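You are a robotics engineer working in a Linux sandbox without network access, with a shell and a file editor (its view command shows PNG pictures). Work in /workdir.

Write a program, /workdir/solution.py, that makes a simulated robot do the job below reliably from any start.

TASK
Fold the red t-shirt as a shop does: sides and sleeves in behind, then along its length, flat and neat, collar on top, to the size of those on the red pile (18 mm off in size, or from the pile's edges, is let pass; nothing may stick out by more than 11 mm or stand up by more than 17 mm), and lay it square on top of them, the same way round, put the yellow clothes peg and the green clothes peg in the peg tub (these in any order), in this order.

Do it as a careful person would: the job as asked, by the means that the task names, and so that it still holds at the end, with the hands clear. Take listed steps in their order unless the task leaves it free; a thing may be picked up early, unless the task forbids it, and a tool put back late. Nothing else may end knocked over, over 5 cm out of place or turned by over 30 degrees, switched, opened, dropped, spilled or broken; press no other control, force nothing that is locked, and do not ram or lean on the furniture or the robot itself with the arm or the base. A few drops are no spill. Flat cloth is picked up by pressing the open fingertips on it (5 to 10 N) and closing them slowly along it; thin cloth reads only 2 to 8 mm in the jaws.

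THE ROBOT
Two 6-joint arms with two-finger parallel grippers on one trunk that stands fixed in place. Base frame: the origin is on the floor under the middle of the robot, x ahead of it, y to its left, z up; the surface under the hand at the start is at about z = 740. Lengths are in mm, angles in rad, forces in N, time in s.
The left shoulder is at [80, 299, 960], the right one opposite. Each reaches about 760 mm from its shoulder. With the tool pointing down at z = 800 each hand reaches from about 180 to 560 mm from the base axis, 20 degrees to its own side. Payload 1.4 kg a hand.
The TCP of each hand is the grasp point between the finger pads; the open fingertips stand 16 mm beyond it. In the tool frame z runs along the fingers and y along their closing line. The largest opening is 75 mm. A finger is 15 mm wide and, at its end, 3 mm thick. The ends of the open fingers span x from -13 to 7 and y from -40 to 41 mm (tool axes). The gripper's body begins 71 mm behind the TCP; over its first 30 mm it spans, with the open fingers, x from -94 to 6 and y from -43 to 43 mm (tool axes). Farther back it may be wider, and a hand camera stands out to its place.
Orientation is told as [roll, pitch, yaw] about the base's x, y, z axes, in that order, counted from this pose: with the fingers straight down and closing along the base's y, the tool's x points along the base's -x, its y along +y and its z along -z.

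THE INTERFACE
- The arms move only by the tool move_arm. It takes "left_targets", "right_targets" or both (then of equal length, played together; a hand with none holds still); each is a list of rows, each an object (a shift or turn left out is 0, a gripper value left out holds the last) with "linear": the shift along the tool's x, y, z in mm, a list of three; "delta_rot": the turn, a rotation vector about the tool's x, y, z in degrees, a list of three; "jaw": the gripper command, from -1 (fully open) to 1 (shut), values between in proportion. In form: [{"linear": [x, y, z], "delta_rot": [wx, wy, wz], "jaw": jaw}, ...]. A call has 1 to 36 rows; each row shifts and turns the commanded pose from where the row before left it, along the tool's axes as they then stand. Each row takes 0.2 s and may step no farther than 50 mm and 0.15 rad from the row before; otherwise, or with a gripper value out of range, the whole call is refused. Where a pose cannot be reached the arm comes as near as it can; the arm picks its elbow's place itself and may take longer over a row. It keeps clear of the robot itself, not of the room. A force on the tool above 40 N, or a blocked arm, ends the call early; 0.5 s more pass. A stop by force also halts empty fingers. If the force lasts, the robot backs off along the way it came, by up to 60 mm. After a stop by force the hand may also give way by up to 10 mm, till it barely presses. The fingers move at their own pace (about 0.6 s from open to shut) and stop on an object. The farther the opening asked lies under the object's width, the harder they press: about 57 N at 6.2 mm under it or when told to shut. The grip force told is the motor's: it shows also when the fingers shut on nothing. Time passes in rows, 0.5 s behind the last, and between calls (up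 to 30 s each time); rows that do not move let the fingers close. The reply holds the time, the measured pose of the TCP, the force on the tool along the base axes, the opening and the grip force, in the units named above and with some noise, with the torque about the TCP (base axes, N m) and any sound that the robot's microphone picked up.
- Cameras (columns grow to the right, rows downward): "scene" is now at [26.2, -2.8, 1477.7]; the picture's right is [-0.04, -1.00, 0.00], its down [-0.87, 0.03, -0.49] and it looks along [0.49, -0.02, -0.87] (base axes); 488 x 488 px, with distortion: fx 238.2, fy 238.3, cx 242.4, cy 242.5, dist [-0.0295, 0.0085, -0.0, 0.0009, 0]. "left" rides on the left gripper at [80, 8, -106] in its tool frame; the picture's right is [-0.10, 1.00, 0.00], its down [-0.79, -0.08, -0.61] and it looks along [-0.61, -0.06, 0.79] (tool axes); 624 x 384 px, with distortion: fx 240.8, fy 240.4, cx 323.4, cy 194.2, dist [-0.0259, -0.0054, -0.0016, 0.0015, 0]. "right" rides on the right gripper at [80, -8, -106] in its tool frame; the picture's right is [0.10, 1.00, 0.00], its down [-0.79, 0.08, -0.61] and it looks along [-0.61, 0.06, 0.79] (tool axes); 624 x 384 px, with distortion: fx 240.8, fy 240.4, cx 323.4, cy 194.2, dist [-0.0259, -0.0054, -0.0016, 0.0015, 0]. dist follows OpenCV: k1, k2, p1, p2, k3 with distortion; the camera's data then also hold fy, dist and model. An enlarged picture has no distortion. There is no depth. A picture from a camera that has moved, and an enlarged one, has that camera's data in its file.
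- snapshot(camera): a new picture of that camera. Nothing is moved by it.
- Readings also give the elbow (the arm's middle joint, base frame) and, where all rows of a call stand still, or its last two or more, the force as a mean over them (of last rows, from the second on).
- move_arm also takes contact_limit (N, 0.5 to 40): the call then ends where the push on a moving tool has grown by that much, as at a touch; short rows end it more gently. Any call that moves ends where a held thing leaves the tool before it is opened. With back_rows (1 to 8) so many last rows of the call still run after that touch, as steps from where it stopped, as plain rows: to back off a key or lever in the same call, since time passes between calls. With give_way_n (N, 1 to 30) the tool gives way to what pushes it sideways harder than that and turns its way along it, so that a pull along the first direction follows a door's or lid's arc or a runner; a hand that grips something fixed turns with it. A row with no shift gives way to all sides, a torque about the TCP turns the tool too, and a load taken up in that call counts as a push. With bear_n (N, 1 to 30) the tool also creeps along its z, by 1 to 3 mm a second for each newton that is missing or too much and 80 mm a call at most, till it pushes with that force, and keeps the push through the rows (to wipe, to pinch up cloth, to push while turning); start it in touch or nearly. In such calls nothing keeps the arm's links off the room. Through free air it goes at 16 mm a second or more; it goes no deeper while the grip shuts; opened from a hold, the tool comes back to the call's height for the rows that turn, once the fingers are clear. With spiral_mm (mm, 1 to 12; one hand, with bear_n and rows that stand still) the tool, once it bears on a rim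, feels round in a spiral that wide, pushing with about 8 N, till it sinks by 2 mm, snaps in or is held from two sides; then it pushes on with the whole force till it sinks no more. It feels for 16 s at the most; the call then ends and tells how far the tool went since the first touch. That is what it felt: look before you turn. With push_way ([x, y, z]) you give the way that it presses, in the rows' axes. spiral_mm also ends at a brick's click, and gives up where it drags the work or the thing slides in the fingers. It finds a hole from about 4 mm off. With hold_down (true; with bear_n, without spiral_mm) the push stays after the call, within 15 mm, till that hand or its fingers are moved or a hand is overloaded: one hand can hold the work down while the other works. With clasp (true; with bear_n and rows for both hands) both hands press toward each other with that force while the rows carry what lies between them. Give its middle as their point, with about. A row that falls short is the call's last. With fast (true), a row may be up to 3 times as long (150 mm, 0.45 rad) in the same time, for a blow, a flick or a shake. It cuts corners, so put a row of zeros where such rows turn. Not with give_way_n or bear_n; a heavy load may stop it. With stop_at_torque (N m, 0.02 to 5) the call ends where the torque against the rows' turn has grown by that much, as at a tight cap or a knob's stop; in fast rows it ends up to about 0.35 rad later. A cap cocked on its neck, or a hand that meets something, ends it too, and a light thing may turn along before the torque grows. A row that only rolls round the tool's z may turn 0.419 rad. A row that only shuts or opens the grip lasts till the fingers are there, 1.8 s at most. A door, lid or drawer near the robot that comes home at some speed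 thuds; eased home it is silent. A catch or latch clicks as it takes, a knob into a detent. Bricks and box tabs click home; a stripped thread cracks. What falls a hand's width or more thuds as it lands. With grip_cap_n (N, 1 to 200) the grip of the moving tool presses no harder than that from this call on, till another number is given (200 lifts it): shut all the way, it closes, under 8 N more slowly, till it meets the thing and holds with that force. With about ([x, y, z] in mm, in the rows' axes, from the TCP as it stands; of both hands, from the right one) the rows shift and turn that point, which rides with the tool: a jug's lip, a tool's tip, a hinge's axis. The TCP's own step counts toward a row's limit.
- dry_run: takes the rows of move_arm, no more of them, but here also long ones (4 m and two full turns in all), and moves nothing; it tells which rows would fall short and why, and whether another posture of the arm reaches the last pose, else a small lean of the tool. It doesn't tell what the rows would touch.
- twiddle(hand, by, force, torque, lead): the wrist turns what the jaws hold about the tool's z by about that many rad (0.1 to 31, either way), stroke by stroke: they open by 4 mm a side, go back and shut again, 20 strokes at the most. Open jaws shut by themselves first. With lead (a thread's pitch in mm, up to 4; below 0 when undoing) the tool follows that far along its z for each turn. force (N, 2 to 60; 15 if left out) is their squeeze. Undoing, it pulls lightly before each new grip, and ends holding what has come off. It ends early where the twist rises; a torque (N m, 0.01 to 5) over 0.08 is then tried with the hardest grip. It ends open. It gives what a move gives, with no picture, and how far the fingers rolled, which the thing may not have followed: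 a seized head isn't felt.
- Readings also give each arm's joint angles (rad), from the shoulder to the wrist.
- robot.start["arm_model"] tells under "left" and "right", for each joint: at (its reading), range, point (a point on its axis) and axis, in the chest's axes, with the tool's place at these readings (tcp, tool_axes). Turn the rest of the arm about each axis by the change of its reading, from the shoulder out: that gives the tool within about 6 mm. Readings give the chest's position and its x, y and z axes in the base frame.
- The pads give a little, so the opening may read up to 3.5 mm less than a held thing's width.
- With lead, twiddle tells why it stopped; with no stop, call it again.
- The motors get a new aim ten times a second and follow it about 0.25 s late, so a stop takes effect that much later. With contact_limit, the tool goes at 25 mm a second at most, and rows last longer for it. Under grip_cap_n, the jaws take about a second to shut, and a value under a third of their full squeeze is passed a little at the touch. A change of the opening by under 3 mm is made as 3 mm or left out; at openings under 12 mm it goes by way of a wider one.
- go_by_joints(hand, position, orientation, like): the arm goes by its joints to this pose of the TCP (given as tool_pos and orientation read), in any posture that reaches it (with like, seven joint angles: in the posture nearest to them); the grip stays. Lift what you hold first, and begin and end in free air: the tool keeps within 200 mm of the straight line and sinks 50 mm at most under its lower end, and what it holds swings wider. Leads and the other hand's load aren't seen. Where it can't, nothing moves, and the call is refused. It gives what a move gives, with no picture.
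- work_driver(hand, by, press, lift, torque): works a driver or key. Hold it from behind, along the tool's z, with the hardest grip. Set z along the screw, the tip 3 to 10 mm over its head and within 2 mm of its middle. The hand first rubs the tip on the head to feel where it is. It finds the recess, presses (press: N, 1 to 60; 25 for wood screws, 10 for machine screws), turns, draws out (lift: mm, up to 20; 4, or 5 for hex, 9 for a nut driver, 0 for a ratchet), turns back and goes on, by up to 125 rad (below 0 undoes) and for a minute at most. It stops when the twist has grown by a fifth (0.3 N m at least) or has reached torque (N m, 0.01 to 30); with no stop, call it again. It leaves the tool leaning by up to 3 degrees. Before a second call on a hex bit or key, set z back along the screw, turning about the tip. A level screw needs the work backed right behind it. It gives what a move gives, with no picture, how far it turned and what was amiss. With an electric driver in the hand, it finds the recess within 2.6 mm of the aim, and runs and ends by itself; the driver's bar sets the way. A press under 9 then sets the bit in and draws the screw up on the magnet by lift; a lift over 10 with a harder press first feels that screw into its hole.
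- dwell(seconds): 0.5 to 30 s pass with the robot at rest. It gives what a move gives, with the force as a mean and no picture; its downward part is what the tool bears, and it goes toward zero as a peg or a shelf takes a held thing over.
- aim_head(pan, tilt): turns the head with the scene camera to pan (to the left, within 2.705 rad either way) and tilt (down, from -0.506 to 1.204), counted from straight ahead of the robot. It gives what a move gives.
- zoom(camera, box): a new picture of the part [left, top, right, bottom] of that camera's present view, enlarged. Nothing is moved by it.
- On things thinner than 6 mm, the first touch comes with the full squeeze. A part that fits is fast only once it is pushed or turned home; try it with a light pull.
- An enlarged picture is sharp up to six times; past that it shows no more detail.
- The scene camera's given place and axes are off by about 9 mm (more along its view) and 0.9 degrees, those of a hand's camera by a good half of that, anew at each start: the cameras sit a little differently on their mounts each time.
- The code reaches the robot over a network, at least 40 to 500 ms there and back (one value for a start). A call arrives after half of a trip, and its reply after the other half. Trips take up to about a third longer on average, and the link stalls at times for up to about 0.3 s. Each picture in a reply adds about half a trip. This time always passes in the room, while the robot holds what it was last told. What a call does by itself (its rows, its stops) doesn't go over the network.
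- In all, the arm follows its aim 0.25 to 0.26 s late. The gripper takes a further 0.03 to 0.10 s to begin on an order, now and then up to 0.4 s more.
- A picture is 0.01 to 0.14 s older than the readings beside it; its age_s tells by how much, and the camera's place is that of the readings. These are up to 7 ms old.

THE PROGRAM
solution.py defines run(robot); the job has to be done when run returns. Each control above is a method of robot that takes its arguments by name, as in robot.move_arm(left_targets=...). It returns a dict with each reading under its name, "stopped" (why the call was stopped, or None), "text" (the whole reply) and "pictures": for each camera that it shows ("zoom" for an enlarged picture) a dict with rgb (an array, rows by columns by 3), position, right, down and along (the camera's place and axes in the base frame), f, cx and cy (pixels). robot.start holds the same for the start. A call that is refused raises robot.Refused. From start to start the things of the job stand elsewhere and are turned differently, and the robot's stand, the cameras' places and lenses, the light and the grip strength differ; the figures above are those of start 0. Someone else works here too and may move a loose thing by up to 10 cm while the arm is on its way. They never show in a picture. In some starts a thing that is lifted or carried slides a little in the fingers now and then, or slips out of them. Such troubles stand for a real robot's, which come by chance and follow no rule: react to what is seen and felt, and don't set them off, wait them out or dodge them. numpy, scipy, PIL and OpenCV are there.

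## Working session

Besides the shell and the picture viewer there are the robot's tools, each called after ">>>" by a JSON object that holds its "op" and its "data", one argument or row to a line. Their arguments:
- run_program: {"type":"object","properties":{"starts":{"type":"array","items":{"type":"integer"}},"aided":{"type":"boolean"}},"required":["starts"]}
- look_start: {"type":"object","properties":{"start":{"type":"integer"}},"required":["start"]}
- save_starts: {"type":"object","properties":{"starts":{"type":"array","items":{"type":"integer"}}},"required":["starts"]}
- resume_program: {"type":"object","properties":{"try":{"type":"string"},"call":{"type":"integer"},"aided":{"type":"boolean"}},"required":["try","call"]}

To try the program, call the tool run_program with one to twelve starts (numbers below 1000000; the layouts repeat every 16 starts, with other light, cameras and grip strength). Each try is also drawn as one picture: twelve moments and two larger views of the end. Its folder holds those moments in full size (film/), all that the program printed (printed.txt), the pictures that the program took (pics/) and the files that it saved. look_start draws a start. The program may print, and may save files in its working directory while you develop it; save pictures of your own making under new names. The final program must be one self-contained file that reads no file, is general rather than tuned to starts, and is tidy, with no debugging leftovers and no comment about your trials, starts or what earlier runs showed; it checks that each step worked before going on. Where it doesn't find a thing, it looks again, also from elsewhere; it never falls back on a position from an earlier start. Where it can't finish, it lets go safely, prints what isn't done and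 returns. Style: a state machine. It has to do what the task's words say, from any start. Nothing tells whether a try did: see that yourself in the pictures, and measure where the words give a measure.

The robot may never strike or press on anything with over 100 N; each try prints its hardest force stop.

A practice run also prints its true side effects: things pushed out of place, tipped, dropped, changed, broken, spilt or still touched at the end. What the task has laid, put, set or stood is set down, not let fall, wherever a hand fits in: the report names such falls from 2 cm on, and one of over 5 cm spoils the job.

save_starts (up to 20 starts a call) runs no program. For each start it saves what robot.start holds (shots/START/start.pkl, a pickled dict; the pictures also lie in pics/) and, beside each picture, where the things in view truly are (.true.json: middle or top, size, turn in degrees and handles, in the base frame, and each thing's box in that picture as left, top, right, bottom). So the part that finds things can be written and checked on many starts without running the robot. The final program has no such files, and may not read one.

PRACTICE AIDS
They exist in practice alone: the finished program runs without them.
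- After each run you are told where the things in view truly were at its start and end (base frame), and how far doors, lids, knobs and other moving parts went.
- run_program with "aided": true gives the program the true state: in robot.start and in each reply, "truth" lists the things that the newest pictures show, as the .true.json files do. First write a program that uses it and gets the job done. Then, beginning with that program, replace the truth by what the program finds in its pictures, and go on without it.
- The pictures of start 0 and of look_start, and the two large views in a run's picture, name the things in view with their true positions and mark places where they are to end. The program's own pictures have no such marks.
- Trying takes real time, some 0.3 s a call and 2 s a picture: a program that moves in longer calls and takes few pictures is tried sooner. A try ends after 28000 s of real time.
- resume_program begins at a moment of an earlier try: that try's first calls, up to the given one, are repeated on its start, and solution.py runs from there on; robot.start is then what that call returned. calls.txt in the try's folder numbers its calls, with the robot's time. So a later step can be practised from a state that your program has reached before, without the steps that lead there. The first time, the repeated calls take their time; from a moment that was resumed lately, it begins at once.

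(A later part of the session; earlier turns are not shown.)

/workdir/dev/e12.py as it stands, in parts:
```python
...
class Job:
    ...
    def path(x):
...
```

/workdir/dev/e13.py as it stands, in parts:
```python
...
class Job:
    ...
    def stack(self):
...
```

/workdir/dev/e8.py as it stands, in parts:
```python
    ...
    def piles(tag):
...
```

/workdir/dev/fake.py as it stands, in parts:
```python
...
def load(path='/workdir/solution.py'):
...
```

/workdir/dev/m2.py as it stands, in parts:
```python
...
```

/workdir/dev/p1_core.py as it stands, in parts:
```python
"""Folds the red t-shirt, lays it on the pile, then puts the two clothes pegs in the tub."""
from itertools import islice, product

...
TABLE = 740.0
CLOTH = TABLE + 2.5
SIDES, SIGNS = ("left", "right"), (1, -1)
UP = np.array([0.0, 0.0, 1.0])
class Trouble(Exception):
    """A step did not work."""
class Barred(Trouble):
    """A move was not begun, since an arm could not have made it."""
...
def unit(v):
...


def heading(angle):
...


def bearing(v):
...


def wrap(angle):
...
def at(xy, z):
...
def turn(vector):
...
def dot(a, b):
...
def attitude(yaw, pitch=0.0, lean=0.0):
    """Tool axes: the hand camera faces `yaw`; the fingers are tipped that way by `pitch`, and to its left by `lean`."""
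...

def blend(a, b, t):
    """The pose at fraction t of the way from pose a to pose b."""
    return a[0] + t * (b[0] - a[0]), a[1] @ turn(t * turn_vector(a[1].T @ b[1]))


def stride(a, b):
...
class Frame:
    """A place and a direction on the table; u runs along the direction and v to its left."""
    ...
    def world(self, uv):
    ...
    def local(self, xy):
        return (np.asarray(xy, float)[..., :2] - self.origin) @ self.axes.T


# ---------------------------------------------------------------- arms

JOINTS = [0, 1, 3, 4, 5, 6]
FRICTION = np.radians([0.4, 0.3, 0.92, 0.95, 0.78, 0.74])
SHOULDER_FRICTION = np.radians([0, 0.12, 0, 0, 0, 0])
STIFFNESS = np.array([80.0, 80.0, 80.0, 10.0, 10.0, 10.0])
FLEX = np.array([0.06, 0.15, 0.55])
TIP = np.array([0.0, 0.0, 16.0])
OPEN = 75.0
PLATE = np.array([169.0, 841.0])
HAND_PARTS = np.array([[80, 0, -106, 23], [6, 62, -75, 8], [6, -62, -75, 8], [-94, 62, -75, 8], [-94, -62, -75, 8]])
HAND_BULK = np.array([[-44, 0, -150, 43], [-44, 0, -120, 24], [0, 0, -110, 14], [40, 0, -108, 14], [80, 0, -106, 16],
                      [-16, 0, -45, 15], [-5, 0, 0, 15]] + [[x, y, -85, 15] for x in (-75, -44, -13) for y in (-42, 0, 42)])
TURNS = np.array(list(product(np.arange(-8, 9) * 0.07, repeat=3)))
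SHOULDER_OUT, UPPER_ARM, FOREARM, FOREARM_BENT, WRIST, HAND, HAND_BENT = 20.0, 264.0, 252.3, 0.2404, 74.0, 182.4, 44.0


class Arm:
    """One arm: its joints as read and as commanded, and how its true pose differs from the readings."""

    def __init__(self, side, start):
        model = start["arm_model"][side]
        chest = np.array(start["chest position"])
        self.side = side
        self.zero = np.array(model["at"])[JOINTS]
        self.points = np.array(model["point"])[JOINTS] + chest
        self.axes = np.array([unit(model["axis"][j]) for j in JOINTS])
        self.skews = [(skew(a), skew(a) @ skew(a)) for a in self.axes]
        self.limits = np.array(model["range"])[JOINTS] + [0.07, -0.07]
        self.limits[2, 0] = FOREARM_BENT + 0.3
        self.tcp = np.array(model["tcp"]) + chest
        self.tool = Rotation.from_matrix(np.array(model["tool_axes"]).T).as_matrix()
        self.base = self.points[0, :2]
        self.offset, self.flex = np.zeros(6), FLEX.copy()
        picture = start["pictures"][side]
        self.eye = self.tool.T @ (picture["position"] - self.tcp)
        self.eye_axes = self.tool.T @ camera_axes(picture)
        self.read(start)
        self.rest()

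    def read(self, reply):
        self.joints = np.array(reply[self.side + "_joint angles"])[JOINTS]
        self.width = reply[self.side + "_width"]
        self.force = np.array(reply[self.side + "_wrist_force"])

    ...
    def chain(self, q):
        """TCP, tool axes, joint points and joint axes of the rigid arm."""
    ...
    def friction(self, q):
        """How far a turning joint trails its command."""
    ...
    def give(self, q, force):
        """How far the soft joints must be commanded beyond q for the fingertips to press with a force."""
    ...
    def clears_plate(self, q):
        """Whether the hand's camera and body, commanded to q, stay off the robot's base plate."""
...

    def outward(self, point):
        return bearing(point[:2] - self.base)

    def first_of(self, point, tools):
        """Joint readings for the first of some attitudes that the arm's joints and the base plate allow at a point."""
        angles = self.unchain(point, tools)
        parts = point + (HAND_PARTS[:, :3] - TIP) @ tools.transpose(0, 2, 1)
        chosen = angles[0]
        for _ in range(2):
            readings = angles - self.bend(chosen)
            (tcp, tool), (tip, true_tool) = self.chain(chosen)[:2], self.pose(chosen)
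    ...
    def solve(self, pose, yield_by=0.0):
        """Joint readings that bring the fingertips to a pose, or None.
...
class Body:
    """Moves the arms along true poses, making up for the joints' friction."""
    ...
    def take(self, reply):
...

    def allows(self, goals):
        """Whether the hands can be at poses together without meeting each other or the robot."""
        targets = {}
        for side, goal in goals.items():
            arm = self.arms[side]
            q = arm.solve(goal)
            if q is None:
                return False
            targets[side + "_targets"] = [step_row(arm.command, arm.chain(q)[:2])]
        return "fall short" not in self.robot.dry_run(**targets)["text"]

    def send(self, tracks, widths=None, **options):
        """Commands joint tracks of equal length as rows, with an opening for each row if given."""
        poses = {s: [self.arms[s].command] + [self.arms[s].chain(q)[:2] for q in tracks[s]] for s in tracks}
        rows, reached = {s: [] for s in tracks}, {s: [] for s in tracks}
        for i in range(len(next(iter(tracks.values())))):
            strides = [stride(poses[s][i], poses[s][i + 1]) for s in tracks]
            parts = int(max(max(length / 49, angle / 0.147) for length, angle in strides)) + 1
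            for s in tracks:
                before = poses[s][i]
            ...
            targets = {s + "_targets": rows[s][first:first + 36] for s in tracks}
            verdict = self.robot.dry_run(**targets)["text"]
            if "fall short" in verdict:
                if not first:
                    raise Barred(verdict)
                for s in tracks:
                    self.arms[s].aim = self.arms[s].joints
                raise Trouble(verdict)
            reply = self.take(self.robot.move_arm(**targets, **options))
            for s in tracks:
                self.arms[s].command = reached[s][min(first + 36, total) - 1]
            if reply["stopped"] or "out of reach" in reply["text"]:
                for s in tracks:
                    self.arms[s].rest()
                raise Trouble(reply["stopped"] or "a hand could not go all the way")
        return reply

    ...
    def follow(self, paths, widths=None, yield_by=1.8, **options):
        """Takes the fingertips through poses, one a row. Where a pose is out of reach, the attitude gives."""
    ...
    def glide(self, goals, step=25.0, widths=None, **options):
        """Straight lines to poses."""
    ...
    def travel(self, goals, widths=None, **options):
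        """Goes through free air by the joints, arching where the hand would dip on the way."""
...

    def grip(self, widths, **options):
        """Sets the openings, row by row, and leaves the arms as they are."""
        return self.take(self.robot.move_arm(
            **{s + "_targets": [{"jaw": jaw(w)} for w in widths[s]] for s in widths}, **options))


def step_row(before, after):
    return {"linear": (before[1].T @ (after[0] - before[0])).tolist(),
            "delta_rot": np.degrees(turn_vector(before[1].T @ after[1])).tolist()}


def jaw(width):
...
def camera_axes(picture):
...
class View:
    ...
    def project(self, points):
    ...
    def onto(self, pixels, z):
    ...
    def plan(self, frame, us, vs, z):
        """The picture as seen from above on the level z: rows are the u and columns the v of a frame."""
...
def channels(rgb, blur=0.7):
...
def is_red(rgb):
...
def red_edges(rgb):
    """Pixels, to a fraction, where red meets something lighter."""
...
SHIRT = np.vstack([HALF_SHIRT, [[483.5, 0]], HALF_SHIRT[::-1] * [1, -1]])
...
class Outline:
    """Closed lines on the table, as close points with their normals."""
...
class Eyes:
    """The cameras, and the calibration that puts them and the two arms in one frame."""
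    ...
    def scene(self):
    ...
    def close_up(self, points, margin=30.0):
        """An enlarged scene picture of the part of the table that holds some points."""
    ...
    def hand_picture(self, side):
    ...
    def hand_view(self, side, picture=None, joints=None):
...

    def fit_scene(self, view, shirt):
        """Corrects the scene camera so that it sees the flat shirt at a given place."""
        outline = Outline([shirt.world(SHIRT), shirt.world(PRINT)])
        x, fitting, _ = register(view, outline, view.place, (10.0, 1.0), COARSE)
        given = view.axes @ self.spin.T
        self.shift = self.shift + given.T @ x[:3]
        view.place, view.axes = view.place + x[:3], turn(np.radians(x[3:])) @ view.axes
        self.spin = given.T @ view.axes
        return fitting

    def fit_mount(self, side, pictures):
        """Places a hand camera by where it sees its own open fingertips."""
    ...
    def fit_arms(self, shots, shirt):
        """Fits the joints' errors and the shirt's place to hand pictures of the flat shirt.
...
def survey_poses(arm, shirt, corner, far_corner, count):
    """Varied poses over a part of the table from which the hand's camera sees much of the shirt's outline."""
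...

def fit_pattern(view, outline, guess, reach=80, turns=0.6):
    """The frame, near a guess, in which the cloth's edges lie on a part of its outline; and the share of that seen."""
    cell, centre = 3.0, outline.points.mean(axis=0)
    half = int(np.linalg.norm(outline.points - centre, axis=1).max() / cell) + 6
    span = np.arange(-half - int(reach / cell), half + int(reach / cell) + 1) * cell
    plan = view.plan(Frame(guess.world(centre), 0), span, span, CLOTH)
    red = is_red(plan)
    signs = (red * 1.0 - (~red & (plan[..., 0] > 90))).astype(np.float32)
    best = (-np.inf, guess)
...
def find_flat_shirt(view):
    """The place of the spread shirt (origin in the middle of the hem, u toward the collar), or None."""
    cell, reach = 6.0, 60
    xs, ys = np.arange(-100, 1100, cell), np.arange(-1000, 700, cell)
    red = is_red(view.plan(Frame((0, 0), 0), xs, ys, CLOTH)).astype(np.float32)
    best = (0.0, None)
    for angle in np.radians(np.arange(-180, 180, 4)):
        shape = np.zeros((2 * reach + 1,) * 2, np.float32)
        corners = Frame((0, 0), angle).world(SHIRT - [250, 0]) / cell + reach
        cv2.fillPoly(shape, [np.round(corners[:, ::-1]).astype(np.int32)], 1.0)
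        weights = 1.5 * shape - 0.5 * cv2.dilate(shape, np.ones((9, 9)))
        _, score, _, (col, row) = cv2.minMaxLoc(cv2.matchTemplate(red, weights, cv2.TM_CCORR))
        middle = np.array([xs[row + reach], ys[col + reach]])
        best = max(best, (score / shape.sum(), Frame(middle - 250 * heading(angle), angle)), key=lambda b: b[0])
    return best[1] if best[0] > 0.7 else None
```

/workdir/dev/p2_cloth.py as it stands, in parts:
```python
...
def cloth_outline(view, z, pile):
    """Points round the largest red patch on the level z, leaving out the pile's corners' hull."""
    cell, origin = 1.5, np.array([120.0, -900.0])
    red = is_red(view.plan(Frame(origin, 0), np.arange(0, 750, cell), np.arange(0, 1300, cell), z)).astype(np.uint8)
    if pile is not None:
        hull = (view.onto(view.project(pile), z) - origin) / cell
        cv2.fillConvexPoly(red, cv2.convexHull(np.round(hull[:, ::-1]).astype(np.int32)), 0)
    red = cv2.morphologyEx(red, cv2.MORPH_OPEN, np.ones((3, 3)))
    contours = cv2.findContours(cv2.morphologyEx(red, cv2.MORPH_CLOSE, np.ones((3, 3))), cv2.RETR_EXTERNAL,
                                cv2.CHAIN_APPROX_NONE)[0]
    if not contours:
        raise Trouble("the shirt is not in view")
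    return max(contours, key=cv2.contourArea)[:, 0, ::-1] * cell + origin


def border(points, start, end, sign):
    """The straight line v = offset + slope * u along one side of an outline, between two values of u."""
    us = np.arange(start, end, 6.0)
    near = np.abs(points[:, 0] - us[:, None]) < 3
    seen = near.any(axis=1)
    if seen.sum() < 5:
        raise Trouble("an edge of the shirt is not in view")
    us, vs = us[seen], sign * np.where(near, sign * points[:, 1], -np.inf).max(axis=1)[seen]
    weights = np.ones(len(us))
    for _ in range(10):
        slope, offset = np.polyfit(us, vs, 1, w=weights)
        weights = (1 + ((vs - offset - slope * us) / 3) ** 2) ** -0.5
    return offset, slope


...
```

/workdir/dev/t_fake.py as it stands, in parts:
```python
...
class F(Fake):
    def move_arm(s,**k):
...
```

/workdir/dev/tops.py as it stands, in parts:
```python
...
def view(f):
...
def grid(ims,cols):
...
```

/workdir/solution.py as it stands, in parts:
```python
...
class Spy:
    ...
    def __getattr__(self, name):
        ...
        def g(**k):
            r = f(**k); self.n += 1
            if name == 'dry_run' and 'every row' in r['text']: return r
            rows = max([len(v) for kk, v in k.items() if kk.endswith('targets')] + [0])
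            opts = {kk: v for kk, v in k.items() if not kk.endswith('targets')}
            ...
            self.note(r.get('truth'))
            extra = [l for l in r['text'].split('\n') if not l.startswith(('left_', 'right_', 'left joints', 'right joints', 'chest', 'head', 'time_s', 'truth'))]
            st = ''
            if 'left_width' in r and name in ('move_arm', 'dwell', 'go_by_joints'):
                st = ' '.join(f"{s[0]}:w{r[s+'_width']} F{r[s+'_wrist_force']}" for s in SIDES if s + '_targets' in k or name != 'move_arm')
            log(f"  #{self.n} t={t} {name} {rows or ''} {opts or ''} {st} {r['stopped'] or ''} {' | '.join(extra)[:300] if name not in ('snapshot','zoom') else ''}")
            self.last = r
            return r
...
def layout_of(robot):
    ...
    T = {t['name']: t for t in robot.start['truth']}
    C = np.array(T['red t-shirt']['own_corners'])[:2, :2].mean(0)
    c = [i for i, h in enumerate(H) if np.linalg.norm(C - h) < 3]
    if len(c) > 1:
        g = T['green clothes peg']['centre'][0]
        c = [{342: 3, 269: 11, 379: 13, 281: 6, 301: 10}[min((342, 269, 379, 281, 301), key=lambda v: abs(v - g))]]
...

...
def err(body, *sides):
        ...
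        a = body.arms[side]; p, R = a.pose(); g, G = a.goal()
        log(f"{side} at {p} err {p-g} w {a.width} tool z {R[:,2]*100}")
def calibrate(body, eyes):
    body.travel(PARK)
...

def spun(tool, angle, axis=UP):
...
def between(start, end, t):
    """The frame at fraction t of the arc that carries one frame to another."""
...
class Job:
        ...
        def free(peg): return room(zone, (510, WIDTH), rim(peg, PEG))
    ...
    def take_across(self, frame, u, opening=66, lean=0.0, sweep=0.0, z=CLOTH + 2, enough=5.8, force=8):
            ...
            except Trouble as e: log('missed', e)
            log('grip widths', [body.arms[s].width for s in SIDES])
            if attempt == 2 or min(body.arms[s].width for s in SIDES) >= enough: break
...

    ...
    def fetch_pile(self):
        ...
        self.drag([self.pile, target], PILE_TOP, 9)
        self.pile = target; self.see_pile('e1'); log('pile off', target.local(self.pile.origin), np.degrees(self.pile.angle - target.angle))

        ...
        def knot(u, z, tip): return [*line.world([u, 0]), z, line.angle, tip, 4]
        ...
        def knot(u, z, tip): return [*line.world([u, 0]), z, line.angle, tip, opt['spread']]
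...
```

View /tmp/a.png

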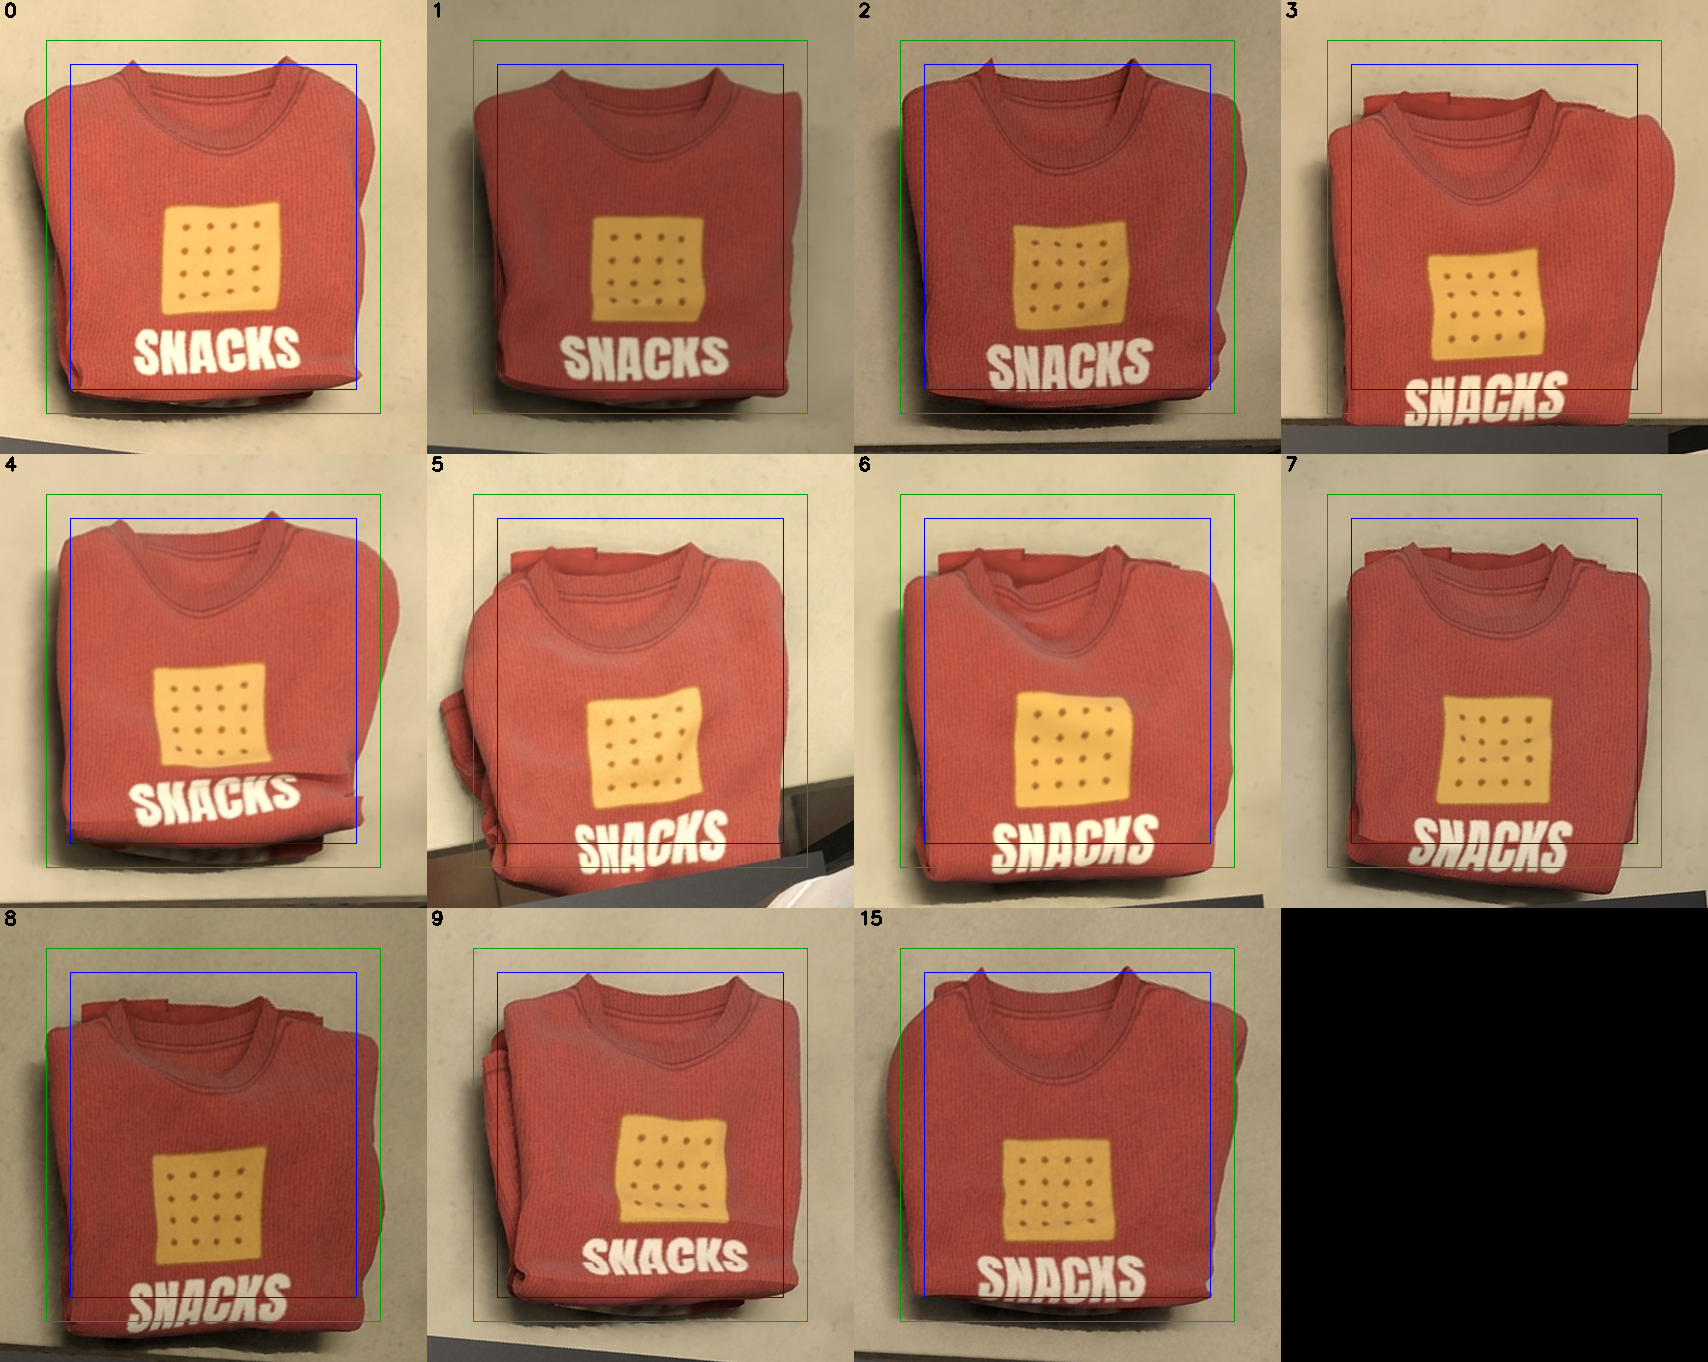

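```bash
cd /workdir; python3 dev/m2.py 3 $(for s in 3 6 8 15 9 2; do echo runs/028_start$s/f3.jpg runs/028_start$s/f3left.jpg runs/028_start$s/f3right.jpg; done); python3 -c "
import cv2; a=cv2.imread('/tmp/a.png'); print(a.shape); cv2.imwrite('/tmp/a.png',cv2.resize(a,None,fx=0.8,fy=0.8,interpolation=cv2.INTER_AREA))"
```

```text
(2484, 1380, 3)
```

View /tmp/a.png

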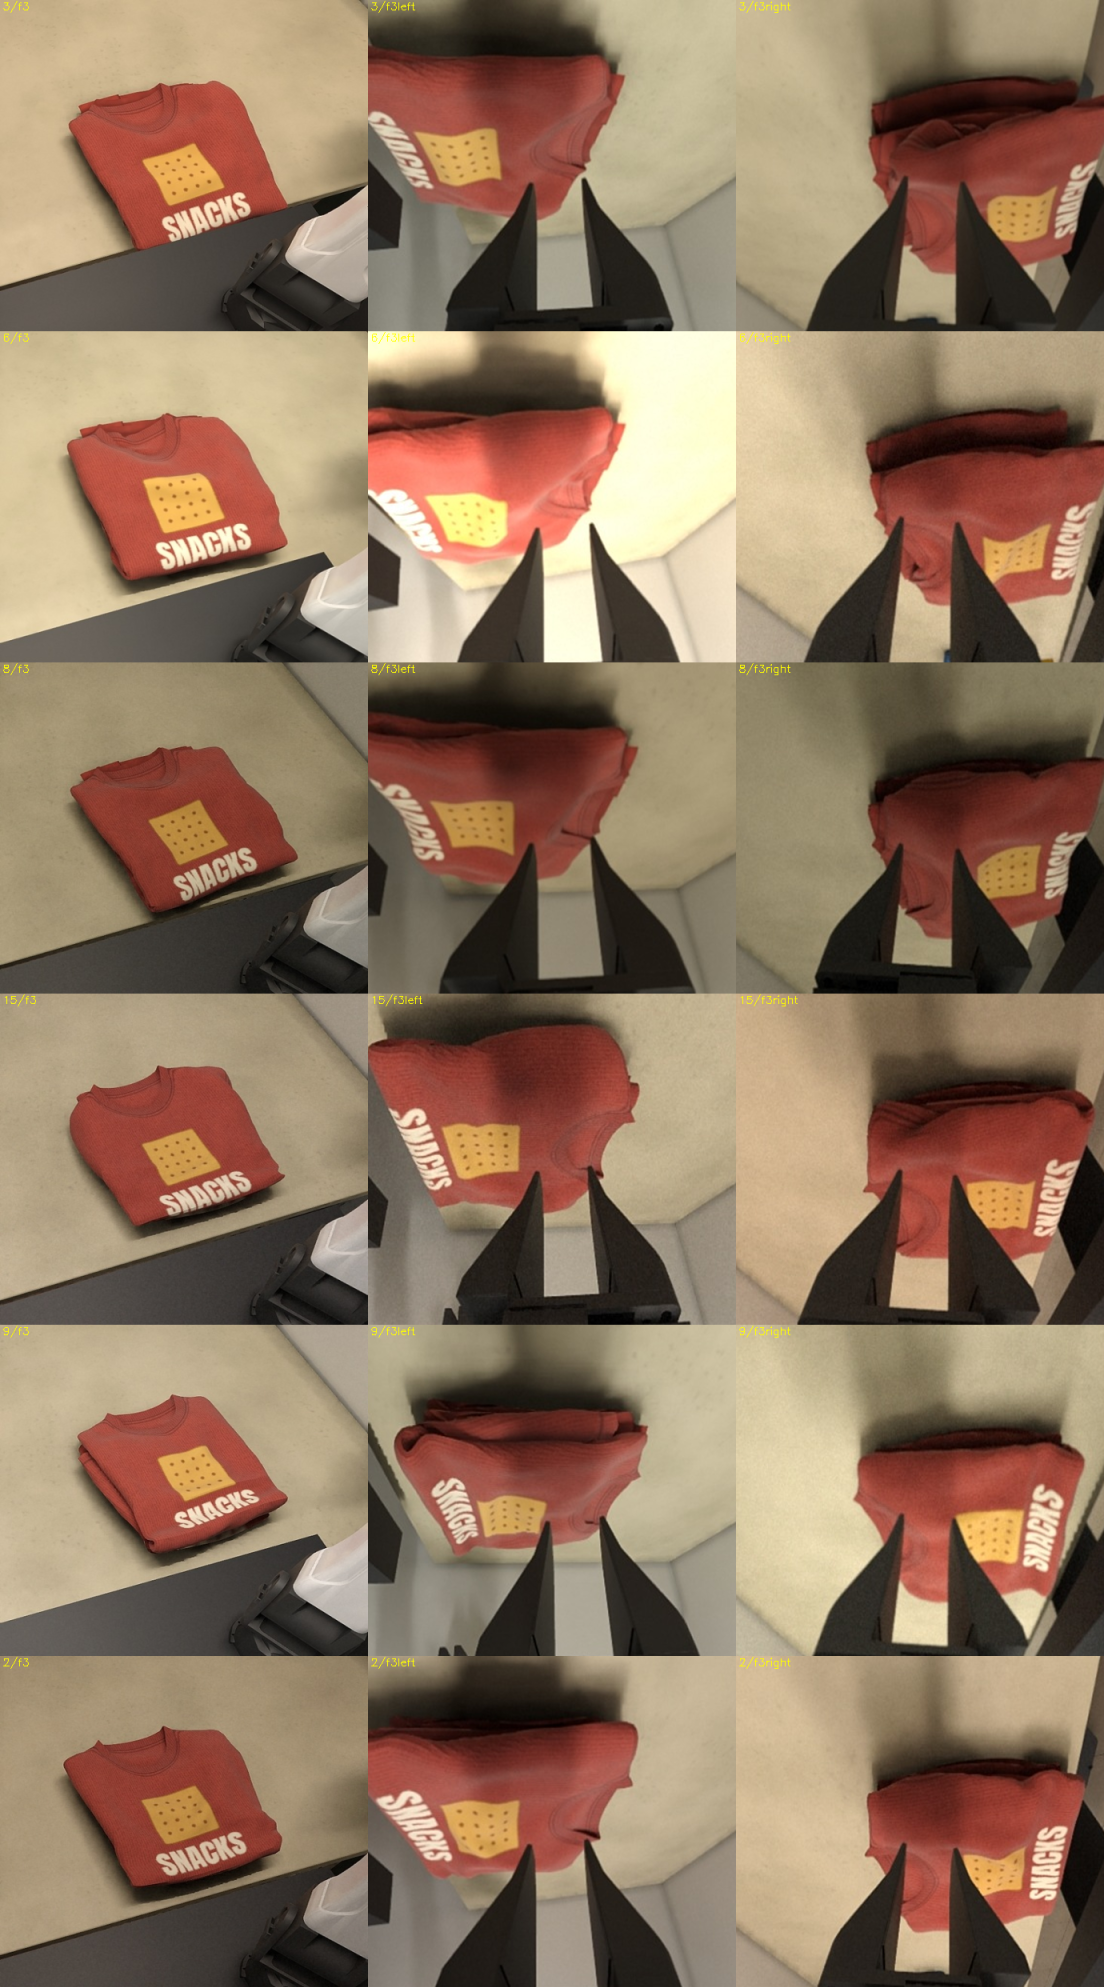

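```bash
cd /workdir; ls runs/028_start*/pegleft.jpg; ls runs/028_start2/pics | head -5; cat > /tmp/v.py <<'E'
import cv2,glob,json,numpy as np
ims=[]
for s in range(16):
    f=glob.glob(f'/workdir/shots/{s}/pics/*scene.png')[0]; a=cv2.imread(f)
    T={t['name']:t for t in json.load(open(f[:-4]+'.true.json'))['things']}
    B=np.array([T[n]['box'] for n in T if ('peg' in n) and 'box' in T[n]])
    c=((B[:,:2].min(0)+B[:,2:].max(0))/2).astype(int)
    ims.append(cv2.resize(a[c[1]-50:c[1]+50,c[0]-55:c[0]+55],None,fx=2.4,fy=2.4,interpolation=cv2.INTER_CUBIC))
top=np.vstack([np.hstack(ims[i:i+4]) for i in range(0,16,4)])
h=[cv2.resize(cv2.imread(f),(390,240)) for f in sorted(glob.glob('/workdir/runs/028_start*/pegleft.jpg'))][:4]
cv2.imwrite('/tmp/a.png',np.hstack([top,np.vstack(h)]))
E
python3 /tmp/v.py
```

```text
runs/028_start12/pegleft.jpg
runs/028_start2/pegleft.jpg
runs/028_start5/pegleft.jpg
runs/028_start7/pegleft.jpg
000_left.json
000_left.png
000_right.json
000_right.png
000_scene.json
```

View /tmp/a.png

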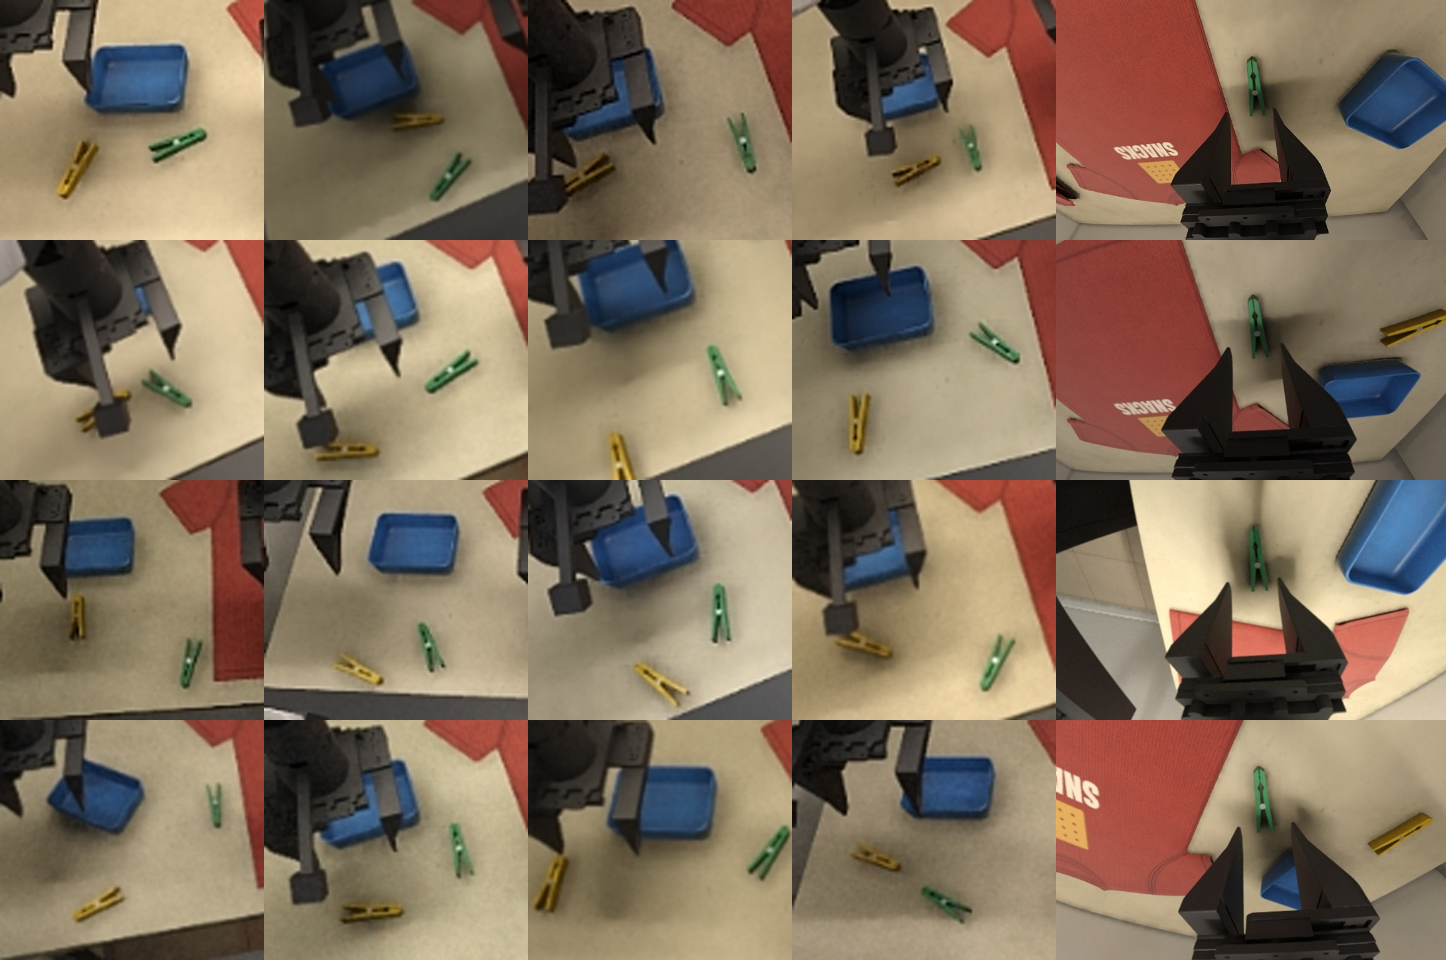

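```bash
cd /workdir; cat > /tmp/t.py <<'E'
import sys,re,glob,os; sys.path.insert(0,'/workdir/dev')
from tops import *
k=0.4; ims=[]
for z in (772,779):
    A=[]
    for s in (0,1,2,4,8,9,15):
        d=f'/workdir/runs/028_start{s}'
        f=[f for f in (f'{d}/state_tuck.pkl',f'{d}/state_roll.pkl') if os.path.exists(f)][0]
        F=Frame(*pickle.load(open(f,'rb'))['job']['pile'][1:])
        A.append(view(f'{d}/e1.pkl').plan(F,np.arange(150,-150,-k),np.arange(140,-140,-k),z).astype(float))
    im=np.mean(A,0).astype(np.uint8)
    for u in range(-120,121,40):
        im[int((150-u)/k),::6]=(0,0,255); im[::6,int((140-u)/k)]=(0,0,255)
    ims.append(im)
grid(ims,2)
E
python3 /tmp/t.py; ls runs/02[5-7]_start*/*.pkl | sed 's/.*\///' | sort | uniq -c | sort -rn | head -40; python3 - <<'E'
import json
for s in (0,8,9):
    import glob
    for f in glob.glob(f'/workdir/shots/{s}/pics/*.true.json'):
        for t in json.load(open(f))['things']:
            if 'fold' in t['name'] or 'pile' in t['name']: print(s,f[-20:],t)
E
```

```text
     25 state_tuck.pkl
     25 state_roll.pkl
     25 r0.pkl
     24 state_take_up.pkl
     24 state_setup.pkl
     24 state_fold_sides.pkl
     24 state_clear_pegs.pkl
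     24 s0.pkl
     24 c2right.pkl
     24 c2left.pkl
     24 c2.pkl
     22 d0.pkl
     20 d1.pkl
     15 state_fetch_pile.pkl
     14 e1.pkl
     14 d2.pkl
     13 e2.pkl
     13 c1right.pkl
     13 c1left.pkl
     13 c1.pkl
     13 b3.pkl
     12 f2right.pkl
     12 f2left.pkl
     12 f2.pkl
     12 f1right.pkl
     12 f1left.pkl
     12 f1.pkl
     12 d2right.pkl
     12 d2left.pkl
     12 d1right.pkl
     12 d1left.pkl
     12 b1right.pkl
     12 b1left.pkl
     12 b1.pkl
     11 f3.pkl
      8 state_tow.pkl
      8 e4.pkl
      8 e3.pkl
      8 b4.pkl
      7 state_return_pile.pkl
8 /000_scene.true.json {'name': 'folded red t-shirt', 'centre': [361.0, -420.0, 771.0], 'size': [215.0, 244.0, 21.0], 'yaw': -88.0, 'tilt': 0, 'foot_top_z': [761.0, 781.0], 'box': [312, 206, 363, 258]}
8 /000_right.true.json {'name': 'folded red t-shirt', 'centre': [361.0, -420.0, 771.0], 'size': [215.0, 244.0, 21.0], 'yaw': -88.0, 'tilt': 0, 'foot_top_z': [761.0, 781.0], 'box': [-22, 33, 168, 189]}
8 s/000_left.true.json {'name': 'folded red t-shirt', 'centre': [361.0, -420.0, 771.0], 'size': [215.0, 244.0, 21.0], 'yaw': -88.0, 'tilt': 0, 'foot_top_z': [761.0, 781.0], 'box': [-22, 165, 35, 233]}
```

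View /tmp/a.png

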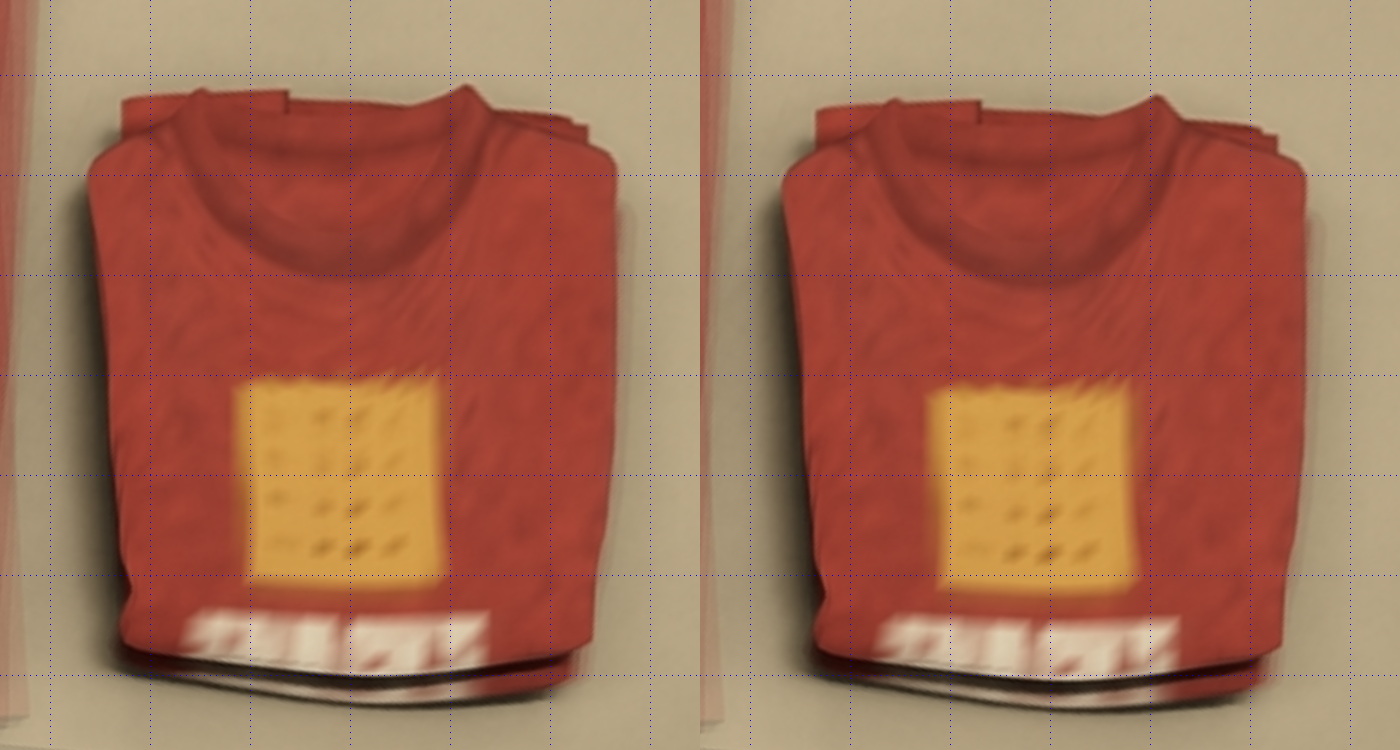

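```bash
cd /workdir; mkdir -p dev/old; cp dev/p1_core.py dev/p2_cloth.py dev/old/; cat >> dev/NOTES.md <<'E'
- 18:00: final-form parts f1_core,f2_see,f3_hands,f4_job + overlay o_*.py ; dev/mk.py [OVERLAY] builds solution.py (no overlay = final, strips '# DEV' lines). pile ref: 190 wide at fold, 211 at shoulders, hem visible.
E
python3 - <<'E'
s=open('/workdir/dev/p1_core.py').read()
# split off pattern fitting, which moves to f2
i=s.index('def fit_pattern(')
s=s[:i].rstrip()+'\n'
s=s.replace('''def blend(a, b, t):''','''def spun(tool, angle):
    return turn(angle * UP) @ tool


def tipped(tool, way):
    """The tool with its fingers tipped toward a level direction, by that vector's length."""
    return turn([way[1], -way[0], 0]) @ tool


def facing(tool):
    """The yaw and the pitch of an attitude."""
    return bearing(tool[:, 1]) - np.pi / 2, float(np.arctan2(-tool[2, 0], -tool[2, 2]))


def blend(a, b, t):''')
s=s.replace('''        return (np.asarray(xy, float)[..., :2] - self.origin) @ self.axes.T

''','''        return (np.asarray(xy, float)[..., :2] - self.origin) @ self.axes.T

    def place(self, frame):
        """Where a frame lies that is given in this one's terms."""
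        return Frame(self.world(frame.origin), self.angle + frame.angle)

    def relate(self, frame):
        """A frame in this one's terms."""
        return Frame(self.local(frame.origin), wrap(frame.angle - self.angle))


def distance(a, b):
    return float(np.linalg.norm(a.origin - b.origin))


def rectangle(length, width):
    return np.array([[1, 1], [1, -1], [-1, -1], [-1, 1]]) * [length / 2, width / 2]


def room(frame, size, points):
    """How far the nearest of some points lies outside a rectangle centred on a frame."""
    gaps = np.abs(frame.local(np.atleast_2d(points))) - np.divide(size, 2)
    return float((np.linalg.norm(np.maximum(gaps, 0), axis=1) + np.minimum(gaps.max(axis=1), 0)).min())


def fractions(count):
    return np.arange(1, count + 1) / count


def resample(knots, step):
    """Rows at even steps along a line of knots; the first three columns count as the place."""
    knots = np.array(knots, float)
    lengths = np.r_[0, np.cumsum(np.linalg.norm(np.diff(knots[:, :3], axis=0), axis=1) + 1e-6)]
    marks = lengths[-1] * fractions(int(lengths[-1] / step) + 1)
    return np.stack([np.interp(marks, lengths, column) for column in knots.T], axis=1)

''')
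s=s.replace('''        self.eye_axes = self.tool.T @ camera_axes(picture)
        self.read(start)''','''        self.eye_axes = self.tool.T @ camera_axes(picture)
        self.opening = OPEN
        self.read(start)''')
s=s.replace('''    def outward(self, point):
        return bearing(point[:2] - self.base)
''','''    def outward(self, point):
        return bearing(point[:2] - self.base)

    def range_to(self, point):
        return float(np.linalg.norm(point[:2] - self.base))

    def holds(self, least=1.0):
        """Whether the fingers were told to shut and have something between them."""
        return self.opening == 0 and self.width >= least
''')
i=s.index('    def allows(self'); j=s.index('    def send(self')
s=s[:i]+s[j:]
s=s.replace('''                self.arms[s].command = reached[s][min(first + 36, total) - 1]
''','''                self.arms[s].command = reached[s][min(first + 36, total) - 1]
                if widths and s in widths:
                    self.arms[s].opening = widths[s][-1]
''')
i=s.index('    def grip(self'); j=s.index('def step_row')
s=s[:i]+'''    def grip(self, sides, opening, **options):
        """Sets the opening of some hands and leaves the arms as they are."""
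        for side in sides:
            self.arms[side].opening = opening
        return self.take(self.robot.move_arm(**{s + "_targets": [{"jaw": jaw(opening)}] for s in sides}, **options))


'''+s[j:]
s=s.replace('''    def fit_scene(self, view, shirt):''','''    def look_at(self, side, point, depth):
        """Takes a hand to where its camera has a point clear of the fingers, and returns that view."""
        arm = self.body.arms[side]
        tool = attitude(arm.outward(point), np.clip((arm.range_to(point) - 370) / 400, -0.3, 0.6))
        self.body.travel({side: (point - tool @ (arm.eye - TIP + [-0.28 * depth, 0, depth]), tool)})
        return self.hand_view(side)

    def fit_scene(self, view, shirt):''')
open('/workdir/dev/f1_core.py','w').write(s)
E
cat > dev/f2_see.py <<'E'


# ---------------------------------------------------------------- finding things

TUB, PEG, PILE = (135.0, 100.0), (80.0, 23.0), (244.0, 215.0)
TUB_FLOOR, TUB_RIM, PILE_TOP = TABLE + 4, TABLE + 40, TABLE + 41
PEGS = ("green", "yellow")
GRID, CELL = Frame((120, -950), 0), 1.5
COLOURS = {
    "yellow": lambda r, g, b: (b < 0.58 * g) & (g > 0.6 * r) & (g < 1.05 * r) & (r > 45),
    "green": lambda r, g, b: (g > 1.2 * r) & (g > 1.1 * b) & (g > 30),
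    "blue": lambda r, g, b: (b > 1.35 * r) & (b > 1.1 * g) & (b > 30),
}

# A shirt of the pile from above, about its middle: the collar end, the print and the lettering.
PILE_MARKS = Outline([
    np.array([[60, 103], [80, 105], [89, 100], [94, 91], [110, 91], [114, 25], [110, 24], [108, -26], [116, -46],
              [106, -56], [103, -89], [100, -95], [93, -95], [88, -105], [60, -106]], float),
    np.array([[-3, 44.5], [-82.5, 40], [-83.5, -37.5], [-2.5, -35]]),
    np.array([[-95.5, 60], [-125, 60], [-125, -54], [-96, -54]]),
], lambda u, v: (u > 62) | ((u < 0) & (u > -98)))
PILE_PRINT, PILE_LEVEL = np.array([-43.0, 3.0]), PILE_TOP - 9


def rim(frame, size):
    """Points round a rectangle centred on a frame."""
    return Outline([frame.world(rectangle(*size))]).points[::6]


def table_plan(view, z):
    return view.plan(GRID, np.arange(0, 750, CELL), np.arange(0, 1550, CELL), z)


def contours(mask):
    """The outlines of a mask's patches on the table plan, the largest first."""
    found = cv2.findContours(mask.astype(np.uint8), cv2.RETR_EXTERNAL, cv2.CHAIN_APPROX_NONE)[0]
    return [GRID.world(line[:, 0, ::-1] * CELL) for line in sorted(found, key=cv2.contourArea, reverse=True)]


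def patches(view, colour, z):
    """The patches of a colour on the level z: the frame and the size of each, and the share of red round it."""
    plan = table_plan(view, z)
    red = is_red(plan)
    mask = cv2.morphologyEx(COLOURS[colour](*channels(plan)).astype(np.uint8), cv2.MORPH_CLOSE,
                            cv2.getStructuringElement(cv2.MORPH_ELLIPSE, (9, 9)))
    for points in contours(cv2.morphologyEx(mask, cv2.MORPH_OPEN, np.ones((2, 2))))[:12]:
        centre, size, angle = cv2.minAreaRect(points.astype(np.float32))
        frame, size = Frame(centre, np.radians(angle) + (size[1] > size[0]) * np.pi / 2), np.sort(size)[::-1] + CELL
        around = np.clip(GRID.local(rim(frame, size + 16)) / CELL, 0, np.array(red.shape) - 1).astype(int)
        yield frame, size, red[tuple(around.T)].mean(), points


def find_peg(view, colour):
    """The place of a peg, with u along it, or None."""
    for frame, (length, width), red, points in patches(view, colour, TABLE + 9):
        if 68 < length < 108 and 12 < width < 44 and (colour != "yellow" or red < 0.5):
            moments = cv2.moments(points.astype(np.float32))
            return Frame(frame.origin, np.arctan2(2 * moments["mu11"], moments["mu20"] - moments["mu02"]) / 2)
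    return None


def find_tub(view):
    """The place of the tub, with u along it, or None. The sides away from the camera show the bare rim."""
    for frame, size, _, _ in patches(view, "blue", TUB_RIM):
        for turned, extents in ((0, size), (np.pi / 2, size[::-1])):
            box, extra = Frame(frame.origin, frame.angle + turned), extents - TUB
            camera = box.local(view.place)
            wall = np.maximum(np.abs(camera) - np.divide(TUB, 2), 0) * 40 / (view.place[2] - TABLE)
            if (extra > -14).all() and (extra < wall + 12).all():
                return Frame(box.world(-np.sign(camera) * np.clip(extra, 0, wall) / 2), box.angle)
    return None


def find_prints(view, z):
    """The places of the shirts' square prints on the level z."""
    return [frame for frame, size, red, _ in patches(view, "yellow", z) if size[0] < 110 and size[1] > 62 and red > 0.5]


def find_print(view, z, guess):
    """The print near a guess, with the direction of its sides that is nearest to the guess's, or None."""
    for frame in find_prints(view, z):
        if distance(frame, guess) < 140:
            return Frame(frame.origin, guess.angle + wrap(4 * (frame.angle - guess.angle)) / 4)
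    return None


def fit_pattern(view, outline, guess, reach=80, turns=0.6, z=CLOTH):
    """The frame, near a guess, in which the cloth's edges lie on an outline; and the share of that which is seen."""
    cell, centre = 3.0, outline.points.mean(axis=0)
    half = int(np.linalg.norm(outline.points - centre, axis=1).max() / cell) + 6
    span = np.arange(-half - int(reach / cell), half + int(reach / cell) + 1) * cell
    plan = view.plan(Frame(guess.world(centre), 0), span, span, z)
    red = is_red(plan)
    signs = (red * 1.0 - (~red & (plan[..., 0] > 90))).astype(np.float32)
    best = (-np.inf, guess)
    for angle in guess.angle + np.arange(-turns, turns + 0.01, 0.04):
        weights = np.zeros((2 * half + 1,) * 2, np.float32)
        for gap in (-12, -8, -4, 4, 8, 12):
            cells = np.round(Frame((0, 0), angle).world(outline.points - centre + gap * outline.normals) / cell)
            weights[tuple(cells.astype(int).T + half)] = np.sign(gap)
        _, score, _, (col, row) = cv2.minMaxLoc(cv2.matchTemplate(signs, weights, cv2.TM_CCORR))
        middle = guess.world(centre) + span[[row + half, col + half]]
        best = max(best, (score / np.abs(weights).sum(), Frame(middle - Frame((0, 0), angle).world(centre), angle)),
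                   key=lambda fit: fit[0])
    frame, pixels = best[1], red_edges(view.rgb)
    if len(pixels) < 30:
        return frame, 0.0
    edges = view.onto(pixels, z)
    tree, marks, normals = cKDTree(edges), outline.points[::3], outline.normals[::3]
    for scale in (4, 3, 3, 2, 2, 2):
        gap, nearest = tree.query(frame.world(marks))
        errors = dot(frame.local(edges[nearest]) - marks, normals)
        slopes = np.c_[normals, marks[:, 0] * normals[:, 1] - marks[:, 1] * normals[:, 0]]
        weighted = slopes.T / ((1.5 * scale) ** 2 + gap ** 2) * (gap < 5 * scale)
        change = np.linalg.solve(weighted @ slopes + 1e-6 * np.eye(3), weighted @ errors)
        frame = Frame(frame.world(change[:2]), frame.angle + change[2])
    return frame, float(np.mean(gap < 5))


def find_flat_shirt(view):
    """The place of the spread shirt (origin in the middle of the hem, u toward the collar), or None."""
    cell, reach = 6.0, 60
    xs, ys = np.arange(-100, 1100, cell), np.arange(-1000, 700, cell)
    red = is_red(view.plan(Frame((0, 0), 0), xs, ys, CLOTH)).astype(np.float32)
    best = (0.0, None)
    for angle in np.radians(np.arange(-180, 180, 4)):
        shape = np.zeros((2 * reach + 1,) * 2, np.float32)
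        corners = Frame((0, 0), angle).world(SHIRT - [250, 0]) / cell + reach
        cv2.fillPoly(shape, [np.round(corners[:, ::-1]).astype(np.int32)], 1.0)
        weights = 1.5 * shape - 0.5 * cv2.dilate(shape, np.ones((9, 9)))
        _, score, _, (col, row) = cv2.minMaxLoc(cv2.matchTemplate(red, weights, cv2.TM_CCORR))
        middle = np.array([xs[row + reach], ys[col + reach]])
        best = max(best, (score / shape.sum(), Frame(middle - 250 * heading(angle), angle)), key=lambda b: b[0])
    return best[1] if best[0] > 0.7 else None


def find_pile(view, shirt):
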